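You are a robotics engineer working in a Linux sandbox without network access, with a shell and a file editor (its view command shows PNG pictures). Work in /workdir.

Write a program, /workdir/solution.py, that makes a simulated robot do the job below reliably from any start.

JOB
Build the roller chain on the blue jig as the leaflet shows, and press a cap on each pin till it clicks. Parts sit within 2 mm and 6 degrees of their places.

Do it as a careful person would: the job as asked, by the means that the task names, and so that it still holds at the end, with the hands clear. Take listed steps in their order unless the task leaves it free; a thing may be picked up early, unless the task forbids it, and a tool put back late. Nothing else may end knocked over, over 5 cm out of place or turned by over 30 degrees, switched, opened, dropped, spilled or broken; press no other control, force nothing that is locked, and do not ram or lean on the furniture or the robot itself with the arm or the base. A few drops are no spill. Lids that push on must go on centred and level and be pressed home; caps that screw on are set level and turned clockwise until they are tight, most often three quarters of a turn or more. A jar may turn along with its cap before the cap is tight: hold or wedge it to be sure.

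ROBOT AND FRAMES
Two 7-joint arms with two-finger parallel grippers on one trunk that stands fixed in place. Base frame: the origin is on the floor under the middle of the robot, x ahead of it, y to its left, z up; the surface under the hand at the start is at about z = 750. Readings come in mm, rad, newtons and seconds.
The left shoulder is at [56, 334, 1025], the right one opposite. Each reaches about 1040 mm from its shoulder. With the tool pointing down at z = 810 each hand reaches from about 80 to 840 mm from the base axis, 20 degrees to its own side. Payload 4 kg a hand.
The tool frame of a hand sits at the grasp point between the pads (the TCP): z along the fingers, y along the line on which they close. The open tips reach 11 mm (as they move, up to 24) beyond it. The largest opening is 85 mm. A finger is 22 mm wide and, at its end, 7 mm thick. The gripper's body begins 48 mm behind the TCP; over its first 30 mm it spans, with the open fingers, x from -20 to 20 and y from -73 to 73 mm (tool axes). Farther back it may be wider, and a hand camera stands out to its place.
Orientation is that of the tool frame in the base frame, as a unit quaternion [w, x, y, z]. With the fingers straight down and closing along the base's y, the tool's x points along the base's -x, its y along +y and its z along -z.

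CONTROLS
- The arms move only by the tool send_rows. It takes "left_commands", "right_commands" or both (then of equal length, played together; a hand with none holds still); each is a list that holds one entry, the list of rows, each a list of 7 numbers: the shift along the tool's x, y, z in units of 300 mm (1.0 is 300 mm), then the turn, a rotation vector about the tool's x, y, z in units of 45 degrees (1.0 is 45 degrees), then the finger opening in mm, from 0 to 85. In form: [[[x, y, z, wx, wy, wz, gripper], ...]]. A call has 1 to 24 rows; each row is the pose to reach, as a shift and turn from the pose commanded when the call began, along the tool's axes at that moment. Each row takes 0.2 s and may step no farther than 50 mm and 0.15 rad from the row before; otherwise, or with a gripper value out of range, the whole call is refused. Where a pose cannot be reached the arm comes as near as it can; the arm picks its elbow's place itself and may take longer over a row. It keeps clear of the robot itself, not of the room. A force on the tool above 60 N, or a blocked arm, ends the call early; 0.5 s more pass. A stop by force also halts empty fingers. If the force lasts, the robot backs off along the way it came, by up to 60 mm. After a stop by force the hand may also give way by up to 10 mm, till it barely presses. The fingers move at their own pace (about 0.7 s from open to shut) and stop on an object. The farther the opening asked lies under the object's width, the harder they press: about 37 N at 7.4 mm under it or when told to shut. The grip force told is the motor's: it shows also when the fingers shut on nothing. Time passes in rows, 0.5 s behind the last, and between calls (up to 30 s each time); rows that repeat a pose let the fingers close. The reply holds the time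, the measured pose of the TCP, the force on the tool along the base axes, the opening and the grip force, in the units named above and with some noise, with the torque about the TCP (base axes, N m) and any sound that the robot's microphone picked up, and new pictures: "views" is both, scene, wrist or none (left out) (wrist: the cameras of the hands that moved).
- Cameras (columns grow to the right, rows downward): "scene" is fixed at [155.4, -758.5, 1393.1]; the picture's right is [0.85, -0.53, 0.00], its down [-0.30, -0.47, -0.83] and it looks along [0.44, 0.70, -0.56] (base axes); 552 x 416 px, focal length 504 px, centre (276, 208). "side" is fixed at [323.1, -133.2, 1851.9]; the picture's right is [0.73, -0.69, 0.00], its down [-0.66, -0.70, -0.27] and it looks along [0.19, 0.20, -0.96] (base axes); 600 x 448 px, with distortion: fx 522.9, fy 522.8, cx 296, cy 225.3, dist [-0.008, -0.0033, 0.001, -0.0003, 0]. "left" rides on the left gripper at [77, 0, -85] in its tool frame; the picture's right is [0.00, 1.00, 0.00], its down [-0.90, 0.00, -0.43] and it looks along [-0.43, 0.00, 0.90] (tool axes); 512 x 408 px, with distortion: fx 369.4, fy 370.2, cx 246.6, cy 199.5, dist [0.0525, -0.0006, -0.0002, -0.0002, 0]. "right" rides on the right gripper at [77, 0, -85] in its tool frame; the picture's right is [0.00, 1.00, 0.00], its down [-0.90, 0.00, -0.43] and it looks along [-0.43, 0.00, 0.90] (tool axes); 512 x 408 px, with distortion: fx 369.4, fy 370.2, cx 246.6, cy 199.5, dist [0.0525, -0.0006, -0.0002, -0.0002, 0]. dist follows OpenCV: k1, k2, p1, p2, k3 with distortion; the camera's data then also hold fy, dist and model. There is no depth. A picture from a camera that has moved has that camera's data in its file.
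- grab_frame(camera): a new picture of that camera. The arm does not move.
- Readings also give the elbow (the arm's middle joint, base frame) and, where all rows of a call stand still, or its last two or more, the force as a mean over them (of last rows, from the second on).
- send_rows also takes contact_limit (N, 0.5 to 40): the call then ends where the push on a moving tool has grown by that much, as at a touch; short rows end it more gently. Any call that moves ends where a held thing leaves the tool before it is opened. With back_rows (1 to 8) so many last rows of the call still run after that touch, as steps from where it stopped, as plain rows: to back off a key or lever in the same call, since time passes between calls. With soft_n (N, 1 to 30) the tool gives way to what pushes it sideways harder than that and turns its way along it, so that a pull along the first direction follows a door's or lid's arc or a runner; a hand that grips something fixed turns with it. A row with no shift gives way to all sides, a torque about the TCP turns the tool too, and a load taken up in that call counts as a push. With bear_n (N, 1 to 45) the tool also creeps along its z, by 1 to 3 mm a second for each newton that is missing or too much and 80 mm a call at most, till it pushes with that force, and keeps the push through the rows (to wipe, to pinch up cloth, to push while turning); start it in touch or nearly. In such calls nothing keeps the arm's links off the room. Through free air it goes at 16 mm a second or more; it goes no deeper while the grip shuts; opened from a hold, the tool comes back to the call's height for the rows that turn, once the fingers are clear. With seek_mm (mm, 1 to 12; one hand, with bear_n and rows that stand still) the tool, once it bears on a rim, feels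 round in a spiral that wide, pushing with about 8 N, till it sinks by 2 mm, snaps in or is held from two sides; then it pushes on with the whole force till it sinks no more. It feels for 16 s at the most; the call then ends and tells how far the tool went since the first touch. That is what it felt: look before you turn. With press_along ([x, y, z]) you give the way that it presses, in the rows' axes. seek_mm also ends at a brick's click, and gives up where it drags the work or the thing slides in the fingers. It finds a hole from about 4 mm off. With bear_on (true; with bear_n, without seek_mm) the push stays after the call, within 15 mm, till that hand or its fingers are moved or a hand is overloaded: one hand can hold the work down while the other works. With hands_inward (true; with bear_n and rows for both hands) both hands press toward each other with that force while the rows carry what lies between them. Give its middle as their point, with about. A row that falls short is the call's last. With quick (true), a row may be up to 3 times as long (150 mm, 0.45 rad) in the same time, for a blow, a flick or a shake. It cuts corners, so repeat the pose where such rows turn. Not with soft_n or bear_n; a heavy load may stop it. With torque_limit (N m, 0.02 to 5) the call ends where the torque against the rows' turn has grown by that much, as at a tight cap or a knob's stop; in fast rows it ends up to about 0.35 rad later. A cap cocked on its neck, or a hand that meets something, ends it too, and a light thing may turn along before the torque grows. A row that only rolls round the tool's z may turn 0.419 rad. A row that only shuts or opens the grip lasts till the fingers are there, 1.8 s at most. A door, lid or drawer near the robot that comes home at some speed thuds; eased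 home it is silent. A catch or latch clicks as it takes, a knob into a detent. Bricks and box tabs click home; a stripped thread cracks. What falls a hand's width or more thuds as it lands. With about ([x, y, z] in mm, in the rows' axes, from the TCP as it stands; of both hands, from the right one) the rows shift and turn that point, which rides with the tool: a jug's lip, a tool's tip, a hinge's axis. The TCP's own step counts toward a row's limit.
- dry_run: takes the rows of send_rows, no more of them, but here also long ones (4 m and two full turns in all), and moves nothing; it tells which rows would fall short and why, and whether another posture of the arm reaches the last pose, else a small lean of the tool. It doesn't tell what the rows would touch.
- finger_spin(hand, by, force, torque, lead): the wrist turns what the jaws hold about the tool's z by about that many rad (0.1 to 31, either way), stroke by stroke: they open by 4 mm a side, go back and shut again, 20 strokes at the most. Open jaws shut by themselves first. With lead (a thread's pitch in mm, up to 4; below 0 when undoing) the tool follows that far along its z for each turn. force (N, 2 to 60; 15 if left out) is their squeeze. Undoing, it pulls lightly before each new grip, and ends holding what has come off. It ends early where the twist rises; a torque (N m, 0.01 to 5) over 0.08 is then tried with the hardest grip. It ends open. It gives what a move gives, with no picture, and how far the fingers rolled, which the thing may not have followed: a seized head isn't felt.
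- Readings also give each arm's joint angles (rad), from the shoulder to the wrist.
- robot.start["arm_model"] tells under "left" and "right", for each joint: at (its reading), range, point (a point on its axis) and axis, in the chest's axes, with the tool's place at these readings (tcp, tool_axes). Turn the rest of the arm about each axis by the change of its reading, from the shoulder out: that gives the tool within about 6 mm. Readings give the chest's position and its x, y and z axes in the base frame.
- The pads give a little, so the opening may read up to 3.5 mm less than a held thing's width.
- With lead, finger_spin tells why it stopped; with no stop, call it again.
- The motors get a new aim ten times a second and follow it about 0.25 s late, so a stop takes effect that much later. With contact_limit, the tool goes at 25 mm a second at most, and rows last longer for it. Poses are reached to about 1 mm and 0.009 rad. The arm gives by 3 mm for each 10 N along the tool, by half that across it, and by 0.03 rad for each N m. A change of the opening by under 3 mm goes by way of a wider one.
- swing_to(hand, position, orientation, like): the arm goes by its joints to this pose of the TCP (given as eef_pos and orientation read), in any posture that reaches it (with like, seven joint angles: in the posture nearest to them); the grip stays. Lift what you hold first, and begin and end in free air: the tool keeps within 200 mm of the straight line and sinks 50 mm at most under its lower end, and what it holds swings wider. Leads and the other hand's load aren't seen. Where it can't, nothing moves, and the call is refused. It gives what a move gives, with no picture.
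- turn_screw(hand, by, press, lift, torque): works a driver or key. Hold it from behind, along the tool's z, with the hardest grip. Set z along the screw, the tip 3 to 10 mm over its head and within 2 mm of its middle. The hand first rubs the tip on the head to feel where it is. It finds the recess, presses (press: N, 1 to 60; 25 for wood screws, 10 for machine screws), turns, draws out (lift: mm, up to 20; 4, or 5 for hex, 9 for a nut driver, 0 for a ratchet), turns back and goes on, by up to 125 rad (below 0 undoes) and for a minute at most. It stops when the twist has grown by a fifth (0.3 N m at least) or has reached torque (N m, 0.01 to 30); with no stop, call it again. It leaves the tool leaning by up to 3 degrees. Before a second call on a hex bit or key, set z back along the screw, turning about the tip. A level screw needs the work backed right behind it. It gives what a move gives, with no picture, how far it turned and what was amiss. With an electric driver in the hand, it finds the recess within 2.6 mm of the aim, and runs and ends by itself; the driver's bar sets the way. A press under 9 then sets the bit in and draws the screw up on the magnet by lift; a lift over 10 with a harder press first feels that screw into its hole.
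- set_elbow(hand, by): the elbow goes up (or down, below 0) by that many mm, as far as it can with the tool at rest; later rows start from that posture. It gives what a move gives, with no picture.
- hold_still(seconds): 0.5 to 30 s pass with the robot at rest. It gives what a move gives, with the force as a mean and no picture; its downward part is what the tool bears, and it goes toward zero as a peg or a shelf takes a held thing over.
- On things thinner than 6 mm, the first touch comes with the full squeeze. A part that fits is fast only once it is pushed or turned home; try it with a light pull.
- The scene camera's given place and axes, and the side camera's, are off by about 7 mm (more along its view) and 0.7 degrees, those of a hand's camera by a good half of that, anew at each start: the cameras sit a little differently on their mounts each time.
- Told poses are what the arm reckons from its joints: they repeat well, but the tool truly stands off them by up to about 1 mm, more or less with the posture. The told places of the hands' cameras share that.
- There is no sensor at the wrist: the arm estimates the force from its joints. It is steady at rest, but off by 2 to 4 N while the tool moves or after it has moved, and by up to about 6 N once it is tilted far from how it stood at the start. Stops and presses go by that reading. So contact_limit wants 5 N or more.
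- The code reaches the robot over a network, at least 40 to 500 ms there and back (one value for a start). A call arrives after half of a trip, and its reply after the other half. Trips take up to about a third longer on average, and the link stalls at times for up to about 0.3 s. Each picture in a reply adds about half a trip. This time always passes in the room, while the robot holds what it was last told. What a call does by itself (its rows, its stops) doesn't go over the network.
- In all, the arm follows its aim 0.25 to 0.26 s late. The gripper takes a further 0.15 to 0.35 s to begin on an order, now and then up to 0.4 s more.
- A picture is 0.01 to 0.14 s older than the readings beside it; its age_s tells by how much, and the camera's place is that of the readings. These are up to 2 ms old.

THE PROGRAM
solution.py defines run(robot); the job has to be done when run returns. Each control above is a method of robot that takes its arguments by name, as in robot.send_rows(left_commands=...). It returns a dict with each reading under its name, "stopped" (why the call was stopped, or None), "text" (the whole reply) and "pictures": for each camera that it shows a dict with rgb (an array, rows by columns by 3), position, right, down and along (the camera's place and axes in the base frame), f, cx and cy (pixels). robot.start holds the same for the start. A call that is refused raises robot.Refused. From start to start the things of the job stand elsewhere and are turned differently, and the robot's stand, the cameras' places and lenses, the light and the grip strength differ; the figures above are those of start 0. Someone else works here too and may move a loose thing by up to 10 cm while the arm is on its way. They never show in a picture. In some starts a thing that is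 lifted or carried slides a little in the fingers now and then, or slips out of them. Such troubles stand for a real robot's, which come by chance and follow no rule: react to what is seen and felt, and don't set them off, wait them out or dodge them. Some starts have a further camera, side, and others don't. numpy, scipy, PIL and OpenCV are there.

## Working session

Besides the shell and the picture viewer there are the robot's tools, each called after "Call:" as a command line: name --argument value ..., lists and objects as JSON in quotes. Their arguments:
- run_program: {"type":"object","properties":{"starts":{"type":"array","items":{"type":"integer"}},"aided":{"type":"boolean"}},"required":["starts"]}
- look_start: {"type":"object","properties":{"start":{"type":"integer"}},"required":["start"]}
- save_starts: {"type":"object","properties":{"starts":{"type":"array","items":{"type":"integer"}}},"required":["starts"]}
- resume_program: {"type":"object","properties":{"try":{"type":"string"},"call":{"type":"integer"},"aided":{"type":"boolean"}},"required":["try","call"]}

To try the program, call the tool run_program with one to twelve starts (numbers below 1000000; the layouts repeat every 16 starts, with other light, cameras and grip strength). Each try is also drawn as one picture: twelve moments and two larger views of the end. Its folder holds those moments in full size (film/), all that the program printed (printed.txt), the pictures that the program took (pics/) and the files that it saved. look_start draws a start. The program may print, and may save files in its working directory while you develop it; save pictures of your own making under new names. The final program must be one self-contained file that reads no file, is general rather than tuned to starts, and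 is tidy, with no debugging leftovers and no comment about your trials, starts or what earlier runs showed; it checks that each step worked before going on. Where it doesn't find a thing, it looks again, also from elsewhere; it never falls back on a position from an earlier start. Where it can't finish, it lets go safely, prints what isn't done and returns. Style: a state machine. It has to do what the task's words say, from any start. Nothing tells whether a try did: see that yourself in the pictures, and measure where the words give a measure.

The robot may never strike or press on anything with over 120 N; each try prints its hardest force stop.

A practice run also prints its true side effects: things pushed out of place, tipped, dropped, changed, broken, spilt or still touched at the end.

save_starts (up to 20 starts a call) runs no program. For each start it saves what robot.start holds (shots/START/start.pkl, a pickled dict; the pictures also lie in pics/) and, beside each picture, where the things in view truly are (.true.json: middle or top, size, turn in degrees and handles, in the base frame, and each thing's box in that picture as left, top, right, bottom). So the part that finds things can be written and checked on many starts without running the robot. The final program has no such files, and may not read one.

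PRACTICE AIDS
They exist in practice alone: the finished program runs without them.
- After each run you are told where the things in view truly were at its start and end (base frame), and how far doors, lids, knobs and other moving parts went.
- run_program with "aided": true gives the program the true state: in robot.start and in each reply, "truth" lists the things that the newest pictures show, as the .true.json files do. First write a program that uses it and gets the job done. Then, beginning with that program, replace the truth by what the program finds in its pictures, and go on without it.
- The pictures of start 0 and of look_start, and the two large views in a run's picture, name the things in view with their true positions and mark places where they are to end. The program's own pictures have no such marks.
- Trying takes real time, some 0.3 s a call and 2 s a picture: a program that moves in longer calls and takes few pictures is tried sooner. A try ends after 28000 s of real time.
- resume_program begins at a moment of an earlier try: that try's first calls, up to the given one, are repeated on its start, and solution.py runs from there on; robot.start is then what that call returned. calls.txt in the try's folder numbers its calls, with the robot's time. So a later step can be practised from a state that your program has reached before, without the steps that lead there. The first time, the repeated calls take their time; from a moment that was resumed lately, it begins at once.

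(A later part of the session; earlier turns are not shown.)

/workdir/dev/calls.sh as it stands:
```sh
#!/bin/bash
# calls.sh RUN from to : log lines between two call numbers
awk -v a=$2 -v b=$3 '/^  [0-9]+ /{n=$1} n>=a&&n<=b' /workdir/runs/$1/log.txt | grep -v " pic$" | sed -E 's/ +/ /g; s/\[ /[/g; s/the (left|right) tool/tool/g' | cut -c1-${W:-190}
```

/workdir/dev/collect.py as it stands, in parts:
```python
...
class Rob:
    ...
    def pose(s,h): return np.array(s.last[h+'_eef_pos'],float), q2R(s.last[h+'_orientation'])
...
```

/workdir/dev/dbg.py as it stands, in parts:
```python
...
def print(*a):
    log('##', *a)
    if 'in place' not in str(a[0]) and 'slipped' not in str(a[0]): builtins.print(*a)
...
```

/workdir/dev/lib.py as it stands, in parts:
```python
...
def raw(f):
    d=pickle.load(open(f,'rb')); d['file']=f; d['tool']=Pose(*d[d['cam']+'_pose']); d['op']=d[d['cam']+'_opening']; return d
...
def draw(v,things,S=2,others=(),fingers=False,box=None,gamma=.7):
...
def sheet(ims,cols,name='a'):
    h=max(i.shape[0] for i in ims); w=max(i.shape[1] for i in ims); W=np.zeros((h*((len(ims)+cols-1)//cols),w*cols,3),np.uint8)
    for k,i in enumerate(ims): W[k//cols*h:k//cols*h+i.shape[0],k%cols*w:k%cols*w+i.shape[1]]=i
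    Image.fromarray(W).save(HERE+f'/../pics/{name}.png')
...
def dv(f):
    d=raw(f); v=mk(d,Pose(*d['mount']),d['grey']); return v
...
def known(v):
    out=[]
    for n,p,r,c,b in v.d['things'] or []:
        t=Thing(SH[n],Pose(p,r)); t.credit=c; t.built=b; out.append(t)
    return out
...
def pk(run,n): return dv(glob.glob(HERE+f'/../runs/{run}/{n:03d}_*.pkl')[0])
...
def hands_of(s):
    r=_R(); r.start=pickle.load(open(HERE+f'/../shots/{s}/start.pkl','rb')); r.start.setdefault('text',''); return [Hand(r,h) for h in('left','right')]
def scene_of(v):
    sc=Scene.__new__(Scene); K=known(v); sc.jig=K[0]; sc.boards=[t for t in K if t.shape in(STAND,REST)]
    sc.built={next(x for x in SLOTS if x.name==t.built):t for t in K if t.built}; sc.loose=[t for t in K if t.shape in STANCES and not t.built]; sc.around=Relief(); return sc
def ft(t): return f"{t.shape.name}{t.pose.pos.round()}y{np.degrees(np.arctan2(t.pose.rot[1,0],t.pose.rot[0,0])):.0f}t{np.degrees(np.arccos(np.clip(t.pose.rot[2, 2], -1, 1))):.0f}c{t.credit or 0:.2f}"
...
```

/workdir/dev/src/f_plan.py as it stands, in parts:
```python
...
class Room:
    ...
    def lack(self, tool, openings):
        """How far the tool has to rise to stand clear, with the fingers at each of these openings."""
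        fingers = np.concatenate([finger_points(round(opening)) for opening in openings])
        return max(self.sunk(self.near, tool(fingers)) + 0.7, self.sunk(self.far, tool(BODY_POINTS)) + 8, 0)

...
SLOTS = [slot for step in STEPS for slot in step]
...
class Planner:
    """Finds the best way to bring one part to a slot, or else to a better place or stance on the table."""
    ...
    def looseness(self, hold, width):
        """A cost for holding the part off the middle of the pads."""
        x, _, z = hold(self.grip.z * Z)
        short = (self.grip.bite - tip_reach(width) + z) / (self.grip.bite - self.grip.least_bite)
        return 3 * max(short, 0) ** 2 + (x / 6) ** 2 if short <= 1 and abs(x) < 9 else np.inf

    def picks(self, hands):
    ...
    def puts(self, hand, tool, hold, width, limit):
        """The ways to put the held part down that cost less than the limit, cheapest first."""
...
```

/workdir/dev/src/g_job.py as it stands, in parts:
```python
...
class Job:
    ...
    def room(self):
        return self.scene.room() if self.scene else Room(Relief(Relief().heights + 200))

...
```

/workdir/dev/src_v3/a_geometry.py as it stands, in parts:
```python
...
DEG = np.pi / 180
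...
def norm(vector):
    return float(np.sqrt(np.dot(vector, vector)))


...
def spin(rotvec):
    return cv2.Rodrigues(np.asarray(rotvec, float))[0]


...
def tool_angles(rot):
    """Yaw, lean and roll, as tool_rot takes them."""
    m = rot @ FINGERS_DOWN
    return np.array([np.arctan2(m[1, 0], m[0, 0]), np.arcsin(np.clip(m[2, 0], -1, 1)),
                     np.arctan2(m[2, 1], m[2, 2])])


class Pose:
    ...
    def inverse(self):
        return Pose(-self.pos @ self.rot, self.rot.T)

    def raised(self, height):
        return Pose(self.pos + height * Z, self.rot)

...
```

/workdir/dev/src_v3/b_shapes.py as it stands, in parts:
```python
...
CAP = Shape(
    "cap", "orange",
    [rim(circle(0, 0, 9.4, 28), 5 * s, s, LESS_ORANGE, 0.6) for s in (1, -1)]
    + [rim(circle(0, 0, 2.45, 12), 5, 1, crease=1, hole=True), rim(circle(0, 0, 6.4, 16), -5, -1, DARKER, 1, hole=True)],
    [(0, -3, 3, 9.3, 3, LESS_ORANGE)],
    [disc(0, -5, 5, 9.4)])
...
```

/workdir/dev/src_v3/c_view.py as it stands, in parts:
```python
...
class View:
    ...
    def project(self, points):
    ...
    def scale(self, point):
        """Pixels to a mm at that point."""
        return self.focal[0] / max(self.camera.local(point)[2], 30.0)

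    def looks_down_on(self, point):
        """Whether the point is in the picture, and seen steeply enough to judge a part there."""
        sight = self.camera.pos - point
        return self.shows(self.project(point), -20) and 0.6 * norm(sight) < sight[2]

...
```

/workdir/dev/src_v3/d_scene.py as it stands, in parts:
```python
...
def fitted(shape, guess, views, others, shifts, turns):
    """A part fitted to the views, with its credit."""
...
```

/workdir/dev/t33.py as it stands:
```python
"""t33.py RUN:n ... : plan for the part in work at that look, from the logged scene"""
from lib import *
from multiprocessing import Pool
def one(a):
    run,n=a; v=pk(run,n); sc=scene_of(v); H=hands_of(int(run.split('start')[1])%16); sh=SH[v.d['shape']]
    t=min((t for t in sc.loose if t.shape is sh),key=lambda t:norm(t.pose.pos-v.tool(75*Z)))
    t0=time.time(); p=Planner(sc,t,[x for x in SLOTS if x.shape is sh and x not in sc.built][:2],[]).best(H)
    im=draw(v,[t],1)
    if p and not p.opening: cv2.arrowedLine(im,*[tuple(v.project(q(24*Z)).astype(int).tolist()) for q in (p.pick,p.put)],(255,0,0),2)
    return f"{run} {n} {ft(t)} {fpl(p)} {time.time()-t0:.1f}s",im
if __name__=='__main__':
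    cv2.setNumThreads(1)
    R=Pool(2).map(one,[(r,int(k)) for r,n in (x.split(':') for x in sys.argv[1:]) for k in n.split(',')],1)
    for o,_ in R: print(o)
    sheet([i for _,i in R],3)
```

```bash
cd /workdir/dev; for s in 0 1; do echo "== $s"; python3 ev.py 019_start$s 0 10000 230; done
```

```text
== 0
75 LOOK pin[717,265,774]t0c0.69 l c0.6 79u G12.1 seek ok
94 LOOK pin[544,379,774]t0c0.58 l c1.4 98u DROP27 109u +pin[608,80,786]t0c0.48 T[608,80,786]y-134t0 111u 113u 115u
115 LOOK pin[608,79,786]t0c0.80 r c0.7 120u DROP25 131u +pin[587,-10,770]t94c0.75 T[593,-13,763]y-59t110
131 LOOK pin[587,-10,770]t94c0.75 l c35.2 136u LOSE 146u +pin[543,-57,758]t94c0.82 T[543,-57,757]y64t93
146 LOOK pin[543,-57,758]t94c0.82 l c69.1 150u G12.1 SET_DOWN
156 LOOK pin[480,1,758]t94c0.82 r c36.6 165u G12.1 SET_DOWN
171 LOOK pin[521,60,774]t0c0.82 r c0.1 180u DROP26 191u +pin[559,-44,758]t94c0.76 T[560,-45,757]y-98t93
191 LOOK pin[559,-44,758]t94c0.76 r c37.6 195u G12.1 LOSE 204u +pin[541,-39,758]t94c0.79 T[543,-39,757]y-99t93
204 LOOK pin[541,-39,758]t94c0.79 r c37.6 208u G12.1 SET_DOWN
215 LOOK pin[520,60,775]t0c0.79 r c0.1 224u DROP1 235u +pin[522,57,774]t0c0.70 T[522,58,774]y-28t0
271 LOOK plate[646,-248,770]t0c0.62 r c3.3 275u G20.1 LOSE 284u +plate[644,-214,770]t0c0.71 T[645,-215,770]y18t0
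284 LOOK plate[644,-214,770]t0c0.71 r c3.5 288u G20.1 LOSE 297u +plate[645,-214,770]t1c0.73 T[646,-214,770]y18t0
353 LOOK link[750,75,765]t0c0.73 r c28.2 358u G24.0 SET_DOWN
364 LOOK link[521,41,767]t0c0.58 l c1.1 373u G19.6 LOSE 383u +link[534,46,765]t0c0.62 T[534,46,765]y-173t180
421 LOOK plate[665,-354,770]t0c0.56 r c2.8 425u G20.1 LOSE 434u +plate[694,-346,763]t24c0.65 T[693,-345,766]y-18t24
434 LOOK plate[694,-346,763]t24c0.65 r c17.0 DRAG 438u -plate[693,-347,760]t0c0.34 440u +plate[695,-343,764]t23c0.76
440 LOOK plate[695,-343,764]t23c0.76 r c19.2 DRAG 444u
444 LOOK plate[693,-346,768]t24c0.65 r c5.9 448u DROP3 459u 461u +plate[684,-313,767]t18c0.71 T[685,-313,767]y-9t25
461 LOOK plate[684,-313,767]t18c0.71 r c20.1 DRAG 465u DRAG[23,87] 474u +plate[695,-257,759]t10c0.73 T[697,-258,757]y-42t10
474 LOOK plate[695,-257,759]t10c0.73 r c8.4 479u DRAG[15,-26] 489u +plate[711,-279,752]t0c0.83 T[711,-280,752]y-46t0
489 LOOK plate[711,-279,752]t0c0.83 r c7.6 494u DROP13 505u 507u 509u 511u SEARCH 513u 515u +plate[680,-168,764]t91c0.72 T[680,-168,762]y2t90
515 LOOK plate[680,-168,764]t91c0.72 r c18.9 DRAG 520u DRAG[21,-21] 529u +plate[684,-174,757]t22c0.72 T[683,-173,761]y-13t23
529 LOOK plate[684,-174,757]t22c0.72 r c16.6 DRAG 534u DRAG[30,-52] 544u +plate[708,-227,760]t9c0.65 T[710,-229,757]y-34t10
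563 LOOK cap[726,162,755]t0c0.82 l c0.7 568u DROP27 579u +cap[693,281,759]t90c0.54 T[692,281,759]y-80t97 581u 583u 585u
603 LOOK cap[527,-299,755]t0c0.82 r c0.2 608u DROP14 619u +cap[559,-191,755]t180c0.76 T[559,-191,755]y172t180
619 LOOK cap[592,-445,755]t0c0.76 r c0.2 623u DROP17 634u +cap[613,-284,755]t0c0.84 T[613,-284,755]y120t0
652 LOOK cap[559,-191,755]t180c0.76 l c30.8 657u LOSE 667u +cap[532,-188,755]t180c0.79 T[531,-188,755]y21t180
667 LOOK cap[532,-188,755]t180c0.79 l c31.0 672u G18.0 SET_DOWN
679 LOOK cap[692,281,759]t90c0.50 r c32.5 688u G17.7 SET_DOWN
695 LOOK cap[500,80,756]t0c0.50 l c0.6 705u DROP14 716u +cap[550,63,755]t0c0.84 T[550,63,755]y83t0
716 LOOK cap[550,63,755]t0c0.84 l c0.6 720u G18.4 seek PUSH ok
744 LOOK cap[458,2,760]t90c0.70 r c34.5 744u DROP6 756u +cap[472,21,759]t90c0.72 T[473,20,759]y23t90
756 LOOK cap[472,21,759]t90c0.72 r c34.3 762u DROP6 774u +cap[461,43,755]t0c0.72 T[461,43,755]y-159t180
774 LOOK cap[461,43,755]t0c0.72 r c0.7 778u G18.9 seek seek 804u -cap[643,-7,815]t0c0.13 +cap[666,-12,771]t90c0.53 T[666,-11,771]y-141t90
804 LOOK cap[666,-12,771]t90c0.53 r c78.1 DRAG 808u DRAG[8,-29] 816u +cap[699,-24,755]t180c0.75 T[700,-24,755]y-69t180
816 LOOK cap[699,-24,755]t180c0.75 r c69.4 820u G18.9 SET_DOWN
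826 LOOK cap[460,-1,756]t180c0.63 l c68.0 835u G18.9 SET_DOWN
841 LOOK cap[460,-0,755]t180c0.72 l c68.0 850u G18.9 SET_DOWN
856 LOOK cap[459,0,756]t180c0.74 l c68.0 865u G18.9 SET_DOWN
871 LOOK cap[459,0,756]t180c0.75 l c68.0 880u G18.4 SET_DOWN
886 LOOK cap[459,-0,755]t180c0.75 l c68.0 895u G18.4 SET_DOWN
901 LOOK cap[460,0,756]t180c0.73 l c68.0 910u G18.4 SET_DOWN
916 LOOK cap[458,0,755]t180c0.73 l c68.0 925u G18.9 SET_DOWN SEARCH 938u 940u 942u 944u 948u 950u 952u 954u 957u 959u 969u 971u 976u 978u 983u 988u 991u 993u 995u 997u 1000u 1002u 1004u 1006u 1009u 1011u 1013u 1015u 1018u 1020u 10
== 1
59 LOOK pin[734,326,774]t0c0.61 l c1.4 64u DROP8 75u +pin[715,250,774]t0c0.70 T[714,249,774]y-46t0
111 LOOK pin[715,-124,758]t94c0.79 r c70.3 116u G11.9 SET_DOWN
122 LOOK pin[440,60,758]t94c0.79 l c37.7 131u G11.9 SET_DOWN
137 LOOK pin[521,-120,776]t0c0.79 r c0.0 147u DROP21 158u +pin[583,-144,774]t0c0.55 T[584,-143,774]y58t0 160u 162u 164u
200 LOOK plate[626,-470,770]t0c0.61 r c0.8 204u -plate[644,-308,770]t0c0.36 +plate[645,-309,770]t0c0.60 T[644,-309,770]y-6t0 G19.9 ok
218 LOOK link[497,-25,765]t0c0.56 r c0.4 222u DROP3 233u +link[509,-30,765]t0c0.57 T[508,-29,765]y18t0
233 LOOK link[509,-30,765]t0c0.57 r c0.4 237u MISSGRIP
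237 LOOK link[509,-30,766]t0c0.64 r c0.4 247u -link[509,-29,765]t0c0.04 +link[448,-65,766]t0c0.61 T[448,-65,765]y19t0
285 LOOK link[839,156,765]t0c0.61 r c36.3 290u G24.1 SET_DOWN
296 LOOK link[479,81,767]t0c0.65 r c1.0 306u DROP0 318u +link[479,79,765]t0c0.65 T[478,80,765]y-39t0
337 LOOK plate[645,-309,770]t0c0.60 r c0.5 341u DROP1 352u +plate[644,-304,770]t0c0.61 T[644,-303,770]y-4t0
352 LOOK plate[644,-304,770]t0c0.61 r c0.8 356u -plate[644,-303,770]t0c0.32 +plate[644,-305,770]t0c0.55
356 LOOK plate[644,-305,770]t0c0.55 r c0.5 360u DROP39 371u +plate[659,-145,785]t57c0.68 T[640,-140,768]y90t0
371 LOOK plate[659,-145,785]t57c0.68 r c18.0 DRAG 375u(16s) -plate[659,-143,772]t0c0.18 377u +plate[666,-166,772]t0c0.54 379u -plate[666,-166,772]t0c0.27 +plate[640,-143,812]t0c0.71 T[641,-143,812]y89t0
415 LOOK cap[491,-229,755]t0c0.70 r c0.0 419u DROP13 430u +cap[475,-165,759]t90c0.70 T[475,-164,759]y171t90
466 LOOK cap[507,-526,755]t0c0.67 r c0.0 470u DROP4 481u +cap[512,-458,755]t180c0.62 T[512,-459,755]y156t180
481 LOOK cap[512,-458,755]t180c0.62 l c30.5 487u DROP16 498u +cap[479,-241,755]t180c0.75 T[478,-241,755]y-148t180
498 LOOK cap[479,-241,755]t180c0.75 l c31.2 502u G18.5 SET_DOWN
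509 LOOK cap[475,-164,759]t90c0.68 l c33.5 519u G18.9 SET_DOWN
526 LOOK cap[400,-39,756]t0c0.63 r c0.0 535u DROP33 546u +cap[570,-110,755]t180c0.65 T[570,-109,755]y-145t180
546 LOOK cap[570,-110,755]t180c0.65 l c31.1 553u G18.5 SET_DOWN
559 LOOK cap[483,-3,759]t90c0.71 l c34.2 568u G17.5 SET_DOWN
575 LOOK cap[519,-61,757]t0c0.71 r c0.0 584u G18.9 seek PUSH ok
609 LOOK cap[399,41,760]t90c0.72 r c33.8 613u G18.9 SET_DOWN
620 LOOK cap[519,40,758]t0c0.72 r c0.2 630u G18.9 seek ok FINISH END 230.192943231 262 MB
```

```bash
cd /workdir/dev; for s in 2 4 5 6; do echo "== $s"; python3 ev.py 019_start$s 0 10000 200 | grep -vE "DROP[0-9]+ [0-9]+u \+\S+ T\S+$"; done
```

```text
== 2
149 LOOK plate[595,-144,762]t12c0.66 r c1.4 153u DROP1 164u 166u 168u 170u
218 LOOK plate[550,-417,770]t0c0.66 r c0.4 222u DROP29 233u +plate[583,-243,762]t14c0.46 T[584,-242,761]y43t17 235u 237u 239u
239 LOOK plate[567,-301,764]t21c0.63 r c18.1 DRAG 244u +plate[604,-116,765]t89c0.52 T[608,-109,762]y-74t90 DRAG[-42,-42] 253u +plate[527,-346,761]t0c0.49 T[528,-345,761]y9t16 255u 257u 259u
259 LOOK plate[527,-345,761]t15c0.71 r c1.1 263u DROP35 274u -plate[606,-117,766]t97c0.36 +plate[604,-110,766]t90c0.56 +plate[576,-167,764]t0c0.43 T[608,-109,762]y-74t90 276u -plate[577,-166,764]t0c0.
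276 LOOK plate[538,-163,812]t3c0.76 r c0.4 280u -plate[604,-111,752]t0c0.20 DROP3 291u -cap[466,-156,755]t0c0.04 +cap[449,-141,755]t0c0.72 +plate[465,-143,757]t34c0.72 T[464,-142,759]y74t34
291 LOOK plate[465,-143,757]t34c0.72 r c15.8 DRAG 295u DRAG[-16,58] 303u +plate[456,-116,759]t12c0.76 +plate[619,-108,752]t0c0.51 T[456,-115,759]y73t11
323 LOOK link[574,133,766]t0c0.57 l c0.3 328u G19.6 LOSE 337u +link[574,133,765]t0c0.76 T[575,133,765]y90t0
372 LOOK link[663,211,765]t0c0.76 l c0.3 376u MISSGRIP
376 LOOK link[663,211,766]t0c0.74 l c0.3 386u -link[663,211,765]t0c0.03 +link[747,257,765]t0c0.67 T[747,256,765]y152t0
386 LOOK link[747,257,765]t0c0.67 l c1.1 390u G19.6 LOSE 399u +link[708,189,763]t90c0.74 T[708,190,762]y151t90
417 LOOK link[708,189,763]t90c0.74 r c29.8 422u G75.9 LOSE 430u +link[706,177,763]t90c0.59 T[706,178,762]y153t90
430 LOOK link[706,177,763]t90c0.59 r c29.9 434u G75.9 SET_DOWN
439 LOOK link[419,-3,766]t0c0.65 r c0.5 447u G19.6 LOSE 456u +link[421,-34,763]t90c0.59 T[421,-33,762]y-177t90
456 LOOK link[421,-34,763]t90c0.59 r c33.0 460u -link[421,-34,763]t90c0.59 +link[421,-33,763]t90c0.72
460 LOOK link[421,-33,763]t90c0.72 r c33.1 464u G75.9 SET_DOWN
470 LOOK link[661,0,766]t0c0.72 r c1.4 479u -plate[621,-111,752]t0c0.11 T[661,0,765]y48t0 DROP34 490u -cap[609,-176,755]t0c0.08 +plate[622,-106,752]t0c0.78 None 492u -plate[585,-247,764]t0c0.29 +link[
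492 LOOK link[606,-171,765]t0c0.62 r c1.7 496u +plate[584,-245,759]t18c0.66 G19.6 ok
525 LOOK plate[602,-89,752]t0c0.80 r c15.3 DRAG 530u DRAG[15,-26] 539u +plate[616,-113,752]t0c0.81 T[615,-112,752]y-77t0
539 LOOK plate[616,-113,752]t0c0.81 r c1.9 543u(22s) -plate[584,-240,764]t0c0.29 +plate[584,-243,762]t17c0.62 T[584,-242,761]y43t17 G19.9 ok
559 LOOK plate[584,-243,762]t17c0.62 r c20.3 DRAG 563u DRAG[-42,-42] 571u +plate[574,-262,762]t27c0.64 T[574,-261,762]y34t27
571 LOOK plate[574,-262,762]t27c0.64 r c20.4 DRAG 576u
576 LOOK plate[573,-262,764]t23c0.63 r c18.9 DRAG 581u
581 LOOK plate[573,-261,760]t27c0.68 r c20.2 DRAG 585u
585 LOOK plate[573,-262,764]t22c0.60 r c17.8 DRAG 589u DRAG[-58,-16] 597u +plate[526,-287,755]t8c0.79 T[524,-285,758]y62t11
597 LOOK plate[526,-287,755]t8c0.79 r c1.2 601u -plate[524,-286,752]t0c0.37 +plate[523,-285,760]t12c0.68
616 LOOK plate[476,-195,752]t0c0.74 r c4.1 620u G19.9 LOSE 634u +plate[485,-126,755]t5c0.78 T[486,-126,752]y95t180
634 LOOK plate[485,-126,755]t5c0.78 r c15.8 DRAG 638u DRAG[-52,30] 646u +plate[448,-93,752]t0c0.80 None
664 LOOK cap[446,-139,755]t0c0.81 r c0.0 668u G18.8 seek ok
683 LOOK cap[632,-180,755]t0c0.73 r c0.0 687u G18.8 LOSE 696u +cap[626,-179,755]t0c0.78 T[626,-178,755]y28t0
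734 LOOK cap[620,-500,755]t0c0.83 r c0.0 738u G18.8 ok FINISH END 392.956857637 257 MB
== 4
54 LOOK pin[527,-88,770]t94c0.83 r c37.9 59u G11.9 UNBLOCK PUT_ASIDE UNBLOCK PUT_ASIDE DROP4 77u +pin[388,179,774]t0c0.53 T[387,179,774]y1t0 79u 81u 83u
275 LOOK link[631,323,766]t0c0.69 l c1.2 279u MISSGRIP
279 LOOK link[632,323,766]t0c0.66 l c1.2 289u -link[631,323,765]t0c0.03 +link[570,320,766]t0c0.61 T[571,320,765]y42t0
356 LOOK plate[477,-43,762]t11c0.63 r c1.2 361u MISSGRIP
361 LOOK plate[478,-44,759]t11c0.70 r c3.7 371u -plate[478,-43,752]t0c0.15 +plate[484,-47,758]t11c0.67 T[484,-46,759]y47t14
371 LOOK plate[484,-47,758]t11c0.67 l c16.6 DRAG 376u DRAG[-15,-26] 384u +plate[472,-71,752]t0c0.75 T[472,-71,752]y47t0
384 LOOK plate[472,-71,752]t0c0.75 r c1.6 389u
389 LOOK plate[494,-227,752]t0c0.79 r c15.3 DRAG 393u DRAG[29,-8] 402u +plate[523,-234,752]t0c0.84 T[521,-234,752]y-10t0
417 LOOK plate[519,-257,752]t0c0.83 r c15.3 DRAG 421u DRAG[29,-8] 429u +plate[544,-264,752]t0c0.80 T[544,-265,752]y-5t0
449 LOOK plate[471,-73,751]t1c0.61 l c15.4 DRAG 454u
526 LOOK cap[671,-80,755]t0c0.81 r c0.7 530u DROP2 541u +cap[687,-120,759]t90c0.43 T[687,-121,759]y-154t97 543u 545u 547u
547 LOOK cap[700,-227,755]t0c0.83 r c0.3 551u DROP0 562u -cap[687,-121,759]t90c0.36 +cap[699,-246,759]t90c0.61 +cap[687,-121,759]t90c0.47 T[698,-246,759]y-134t97
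562 LOOK cap[490,-27,759]t94c0.59 r c15.4 DRAG 566u DRAG[-15,26] 575u +cap[468,-13,755]t0c0.82 T[467,-13,755]y77t0
575 LOOK cap[468,-13,755]t0c0.82 l c0.0 580u G18.7 seek ok
595 LOOK cap[687,-121,759]t90c0.47 r c32.5 600u G17.7 SET_DOWN
607 LOOK cap[420,-0,757]t0c0.45 r c0.0 616u G18.7 seek ok
631 LOOK cap[698,-245,759]t90c0.59 r c69.0 635u
635 LOOK cap[697,-246,759]t90c0.32 r c69.0 639u
639 LOOK cap[697,-246,759]t90c0.36 r c69.0 643u -cap[697,-246,759]t90c0.33 +cap[698,-246,759]t90c0.45 T[698,-246,759]y-134t97
659 LOOK cap[690,-179,755]t0c0.82 r c0.2 663u G18.7 ok FINISH END 154.494922517 253 MB
== 5
230 LOOK link[714,16,763]t90c0.67 r c43.3 235u
235 LOOK link[716,17,763]t90c0.70 l c44.8 240u G76.2 SET_DOWN
376 LOOK cap[694,-80,759]t90c0.61 r c16.9 DRAG 380u DRAG[15,-26] 388u +cap[704,-97,755]t0c0.82 T[703,-98,755]y130t0
388 LOOK cap[704,-97,755]t0c0.82 r c0.9 392u G18.4 ok FINISH END 98.362023605 258 MB
== 6
58 LOOK pin[593,236,774]t0c0.60 l c0.0 63u -pin[609,141,778]t10c0.28 +pin[605,142,774]t0c0.44 T[606,142,774]y-127t0 G12.0 ok
108 LOOK pin[537,-6,770]t94c0.76 l c37.0 113u G12.0 SET_DOWN
119 LOOK pin[379,-180,784]t0c0.76 r c0.0 129u G12.0 seek ok
440 LOOK cap[604,-271,755]t0c0.87 r c0.0 444u G18.9 ok FINISH END 99.044011674 259 MB
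```

```bash
cd /workdir/dev; export OMP_NUM_THREADS=1 OPENBLAS_NUM_THREADS=1; grep -n -B6 -A4 -i "above 60\|force stop\|force on the tool" /workdir/runs/019_start0/log.txt | grep -v " pic$" | sed -E 's/ +/ /g' | cut -c1-260 | head -40; echo; W=230 sh calls.sh 019_start4 55 76; python3 t33.py 019_start0:835,820,657,778
```

```text
1364- update 1.6s
1365-DRAG cap[666. -12. 771.]t90c0.61 r pick [664.1 -9.1 802.4] [-165. -22. -24.] put [671.8 -38.1 802.4] [-165. -22. -24.] None cost 72.5 DRAG
1366- 809 t1698 send r [647.2 -44.2 865.9] [-165. -22. -24.] op0.0 F[ 0 -2 0] 
1367- 810 t1700 send r [663.6 -9.3 817.2] [-164. -22. -24.] op0.0 F[ 0 0 -2] 
1368- 811 t1702 send r [664.2 -8.3 800.8] [-164. -22. -24.] op0.0 F[ 0 -1 -1] cont6 CONTACT 
1369: 812 t1704 send r [669.3 -25.4 798.5] [-165. -22. -24.] op0.0 F[ 0 -1 -1] bear6 soft18 stopped in row 6 (right hand): the force on the tool passed its limit at 60 N (the readings are from after the stop); the commanded pose is now the me stops so far: 1, 
1370- 813 t1705 send r [668.8 -24.3 837.8] [-165. -22. -24.] op0.0 F[ 0 -2 -1] stops so far: 1, the hardest at 60 N
1371-TRACE 
1372- 814 t1710 send r [614.9 2.5 944.4] [-30. 12. -1.] op0.0 F[ 1 -2 -1] stops so far: 1, the hardest at 60 N
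1373- 815 t1712 send r [615.2 2.6 944.3] [-30. 12. -0.] op85.2 F[ 0 -2 -1] stops so far: 1, the hardest at 60 N

 55 t109 send l [399.6 470.7 1038.7] [120. -0. 0.] op85.3 F[-1 -2 -1] 
 56 t114 send r [493.8 -177.8 872.8] [116. 32. -0.] op85.3 F[2 0 1] 
 58 t115 send r [549.5 -135.1 850.9] [116. 32. -0.] op85.3 F[0 0 0] 
 update 3.5s
GRASP pin[527. -88. 770.]t94c0.83 r pick [532.8 -99.5 787.5] [116. 32. 0.] put [362.2 206.1 785.3] [161. -62. -0.] None cost 37.9
 60 t121 send r [549.6 -135.1 850.8] [116. 32. -0.] op28.6 F[0 0 0] 
 61 t122 send r [533.1 -99.7 807.4] [116. 32. 0.] op28.6 F[1 -2 -1] 
 62 t124 send r [533.3 -99.7 787.7] [116. 32. -0.] op28.6 F[0 -1 1] cont7 
 63 t125 send r [533.3 -99.8 788.2] [116. 32. -0.] op11.9 F[1 0 2] 
CARRY 
 64 t129 send r [374.2 183.1 828. ] [157. -50. -0.] op11.9 F[3 0 0] right hand out of reach, approached as far as the arm can: row 17 (row 17: the arm would meet the other arm; short by 13.0 mm and 0.105 rad)
 65 t130 send r [374.4 182.9 827.9] [157. -50. -0.] op11.9 F[1 0 0] right hand out of reach, approached as far as the arm can: row 1 (row 1: the arm would meet the other arm; short by 17.0 mm and 0.105 rad)
 66 t130 send r [374.4 182.9 827.9] [157. -50. -0.] op11.9 F[1 0 0] right hand out of reach, approached as far as the arm can: row 1 (row 1: the arm would meet the other arm; short by 17.0 mm and 0.105 rad)
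UNBLOCK 
PUT_ASIDE 
CARRY 
 67 t131 send r [374.4 182.9 827.9] [157. -50. -0.] op11.9 F[2 0 0] right hand out of reach, approached as far as the arm can: row 1 (row 1: the arm would meet the other arm; short by 14.0 mm and 0.105 rad)
 68 t132 send r [374.4 182.9 827.9] [157. -50. -0.] op11.9 F[2 1 0] right hand out of reach, approached as far as the arm can: row 1 (row 1: the arm would meet the other arm; short by 14.0 mm and 0.105 rad)
 69 t133 send r [374.4 182.9 827.9] [157. -50. -0.] op11.9 F[2 1 0] right hand out of reach, approached as far as the arm can: row 1 (row 1: the arm would meet the other arm; short by 14.0 mm and 0.105 rad)
UNBLOCK 
PUT_ASIDE 
 70 t134 send r [374.4 182.9 827.9] [157. -50. -0.] op11.9 F[1 1 0] right hand out of reach, approached as far as the arm can: row 1 (row 1: the arm would meet the other arm; short by 4.0 mm and 0.017 rad)
PRACTICE DROP pin 4 [389.3 176.8 812.3]
 71 t135 send r [374.5 183.2 828.3] [158. -50. 0.] op27.9 F[0 1 0] 
 72 t136 send r [374.6 183.3 827.2] [158. -50. 0.] op0.0 F[1 1 1] 
LOSE 
## A pin slipped out of the fingers.
 73 t137 send r [374.7 182.2 847.2] [158. -50. 0.] op0.0 F[0 0 -1] 
TRACE 
 74 t143 send r [374. 160.9 934.8] [-51. -4. 0.] op0.0 F[1 0 1] 
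 75 t144 send r [374.2 158. 946.5] [-30. -0. -0.] op0.0 F[0 0 1] 
 76 t146 send r [374.1 157.7 945.8] [-30. 0. -0.] op85.3 F[1 1 1] 
019_start0 835 cap[460.  -1. 756.]y1t180c0.63 grip l c68 [136.   0.   0.] [-0.  1. -1.] 0.5s
019_start0 820 cap[699. -24. 755.]y0t180c0.75 grip r c69 [-150.   -8.    0.] [-239.   24.    0.] 0.3s
019_start0 657 cap[ 559. -191.  755.]y0t180c0.76 grip l c31 [-165.  -48.    0.] [-88. 178.   3.] 0.3s
019_start0 778 cap[461.  43. 755.]y-0t0c0.72 grip r c1 [-135.   -8.    0.] cap 2 0.2s
```

View /workdir/pics/a.png

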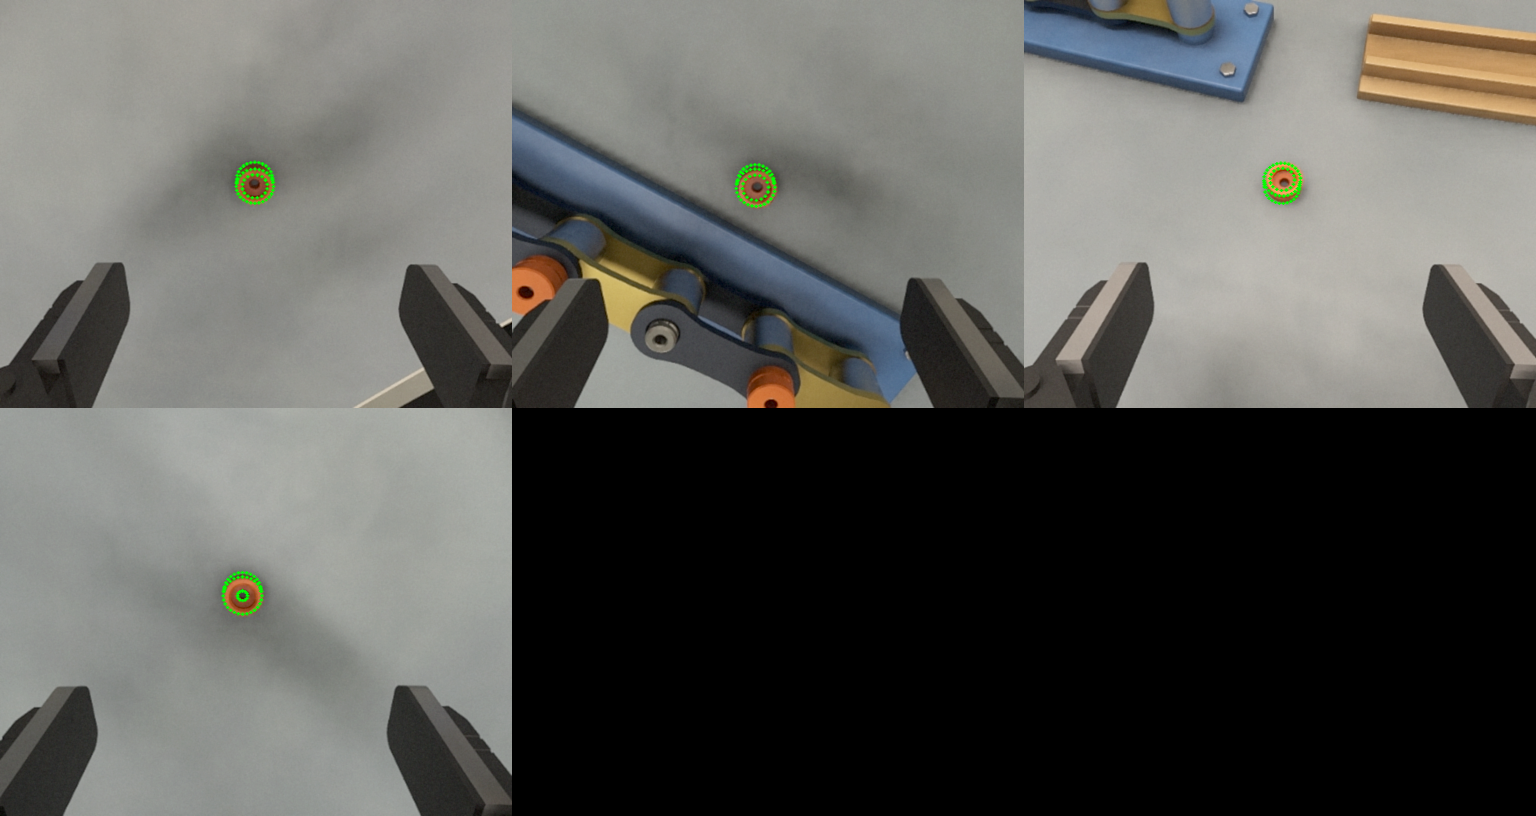

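```bash
cd /workdir/dev; export OMP_NUM_THREADS=1 OPENBLAS_NUM_THREADS=1
cat > t34.py <<'E'
from lib import *
v=pk('019_start0',835); sc=scene_of(v); H=hands_of(0); t=[t for t in sc.loose if t.shape is CAP][0]
P=Planner(sc,t,[SLOTS[-3]],[]); print(np.array(P.spots)[:,:2].tolist())
seen=set()
for cost,hand,tool,w in sorted(P.picks(H),key=itemgetter(0)):
    if cost==np.inf: break
    a=(tool_angles(tool.rot)/DEG).round()
    if (hand.name,a[1]) in seen: continue
    seen.add((hand.name,a[1]))
    pick=tool.raised(P.room.lack(tool,(19,27,35))); hold=pick.inverse()@t.pose
    o=[]
    for c,target,put,slot in P.puts(hand,pick,hold,w,60):
        h=put.inverse()@target; o.append((round(c),(tool_angles(put.rot)/DEG).round().tolist(),round(P.looseness(h,w),1),round(P.room.lack(t.pose@h.inverse(),(19,27,35)),1)))
    print(hand.name,a,round(cost,1),round(P.looseness(hold,w),1),hold.pos,len(o),o[:2])
E
python3 t34.py
cat > t35.py <<'E'
from lib import *
out={0:[],180:[]}
for f in sorted(glob.glob('../runs/01[689]_*/*_[lt][or]*.pkl')):
    d=raw(f)
    if d['shape']!='cap' or not d['truth']: continue
    v=dv(f); K=known(v)
    for t in d['truth']:
        if t['name']=='retaining cap' and t['centre'][2]==755 and v.looks_down_on(np.array(t['centre'],float)) and (t['tilt']>90 or np.random.rand()<.3):
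            O=[k for k in K if k.shape is not CAP]
            c=[fitted(CAP,Pose(t['centre'],spin(a*X)),[v],O,[4,4,.2],[.2,.2,5]).credit for a in (0,np.pi)]
            if c[0] and c[1]: out[180*(t['tilt']>90)].append((c[0]-c[1],*c,v.scale(np.array(t['centre'],float))))
for k,o in out.items():
    o=np.array(o); print(k,len(o),np.percentile(o[:,0],[0,2,10,50,90,98,100])); print(o[np.argsort(o[:,0]*(1 if k==0 else -1))[:5]])
E
python3 t35.py
```

```text
[[460.0, 0.0], [520.0, 40.0], [520.0, -40.0], [420.0, -60.0], [420.0, 60.0], [380.0, 0.0], [480.0, 100.0], [480.0, -100.0]]
left [136.   0.   0.] 0.0 0.0 [ 0.    0.   20.37] 0 []
right [-134.    0.    0.] 0.0 0.0 [-0.   -0.   20.37] 0 []
left [136.   8.   0.] 0.3 0.0 [ 0.    0.   20.37] 0 []
right [-135.    8.    0.] 0.3 0.0 [-0.   -0.   20.37] 0 []
left [136.  -8.   0.] 0.3 0.0 [ 0.    0.   20.37] 0 []
right [-134.   -8.    0.] 0.3 0.0 [ 0.    0.   20.37] 0 []
left [136.  16.   0.] 1.1 0.1 [ 0.2  -0.   21.08] 0 []
right [-135.   16.    0.] 1.1 0.1 [ 0.22 -0.   21.13] 0 []
right [-119.  -16.    0.] 1.2 0.1 [-0.21 -0.   21.12] 21 [(33, [105.0, 74.0, 1.0], inf, 0), (34, [90.0, 74.0, 1.0], inf, 0)]
left [166. -16.   0.] 1.3 0.1 [-0.21 -0.   21.11] 0 []
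left [106.  24.  -0.] 2.6 0.4 [ 0.62  0.   21.78] 0 []
right [-105.   24.    0.] 2.6 0.4 [ 0.63 -0.   21.8 ] 0 []
left [ 90. -24.  -0.] 4.2 0.4 [-0.63  0.   21.79] 20 [(28, [-104.0, 66.0, -0.0], inf, np.float64(0.2)), (29, [-104.0, 66.0, -0.0], inf, np.float64(0.2))]
right [-179.  -24.    0.] 4.2 0.4 [-0.64 -0.   21.8 ] 22 [(28, [105.0, 66.0, 0.0], inf, np.float64(0.1)), (29, [90.0, 66.0, 0.0], inf, np.float64(0.1))]
right [165.  32.   0.] 4.6 inf [ 5.03 -0.02 28.42] 0 []
left [-165.   32.    0.] 4.6 inf [ 4.22 -0.02 27.14] 0 []
right [151. -32.   0.] 7.4 0.7 [-1.17 -0.   22.24] 26 [(24, [105.0, 58.0, 0.0], inf, np.float64(0.1)), (24, [90.0, 58.0, 0.0], inf, np.float64(0.1))]
left [ 60. -32.  -0.] 7.4 0.7 [-1.18  0.01 22.27] 24 [(24, [-104.0, 58.0, -0.0], inf, np.float64(0.1)), (24, [-104.0, 58.0, -0.0], inf, np.float64(0.1))]
0 55 [0.18 0.22 0.22 0.24 0.25 0.26 0.26]
[[0.18 0.73 0.54 2.15]
 [0.22 0.75 0.54 1.96]
 [0.22 0.8  0.58 1.5 ]
 [0.22 0.83 0.61 1.86]
 [0.22 0.83 0.61 1.82]]
180 42 [-0.23 -0.15 -0.1  -0.07 -0.01  0.04  0.05]
[[ 0.05  0.62  0.57  1.93]
 [ 0.03  0.63  0.6   2.  ]
 [ 0.03  0.73  0.7   1.36]
 [-0.    0.67  0.67  1.78]
 [-0.01  0.65  0.66  2.19]]
```

```bash
cd /workdir/dev; export OMP_NUM_THREADS=1 OPENBLAS_NUM_THREADS=1
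cat > t36.py <<'E'
from lib import *
ims=[]
for run,n in (('019_start0',688),('019_start4',600),('019_start4',635),('019_start4',643),('019_start1',519),('019_start0',585)):
    v=pk(run,n); K=known(v); t=min((k for k in K if k.shape is CAP and not k.built and abs(k.pose.rot[2,2])<.5),key=lambda t:norm(t.pose.pos-v.tool(75*Z))); O=[k for k in K if k is not t]
    a=fitted(CAP,t.pose,[v],O,[4,4,.2],[.2,.2,5]); b=fitted(CAP,t.pose,[v],O,[4,4,.5],[5,5,5])
    print(run,n,ft(a),ft(b)); ims+= [draw(v,[a],6,box=130),draw(v,[],6)[tuple(slice(max(c-130,0),c+130) for c in (v.project(a.pose.pos)*6).astype(int)[::-1])]]
sheet(ims,6)
E
python3 t36.py
```

```text
019_start0 688 cap[691. 280. 759.]y-79t90c0.50 cap[691. 280. 759.]y-77t97c0.73
019_start4 600 cap[ 686. -120.  759.]y-151t90c0.41 cap[ 686. -120.  759.]y-152t96c0.66
019_start4 635 cap[ 697. -246.  759.]y49t90c0.30 cap[ 696. -245.  759.]y49t103c0.64
019_start4 643 cap[ 697. -246.  759.]y50t90c0.30 cap[ 697. -245.  759.]y49t103c0.61
019_start1 519 cap[ 476. -164.  759.]y171t90c0.62 cap[ 476. -164.  759.]y171t90c0.62
019_start0 585 cap[692. 280. 759.]y-80t90c0.00 cap[692. 280. 759.]y-80t90c0.00
```

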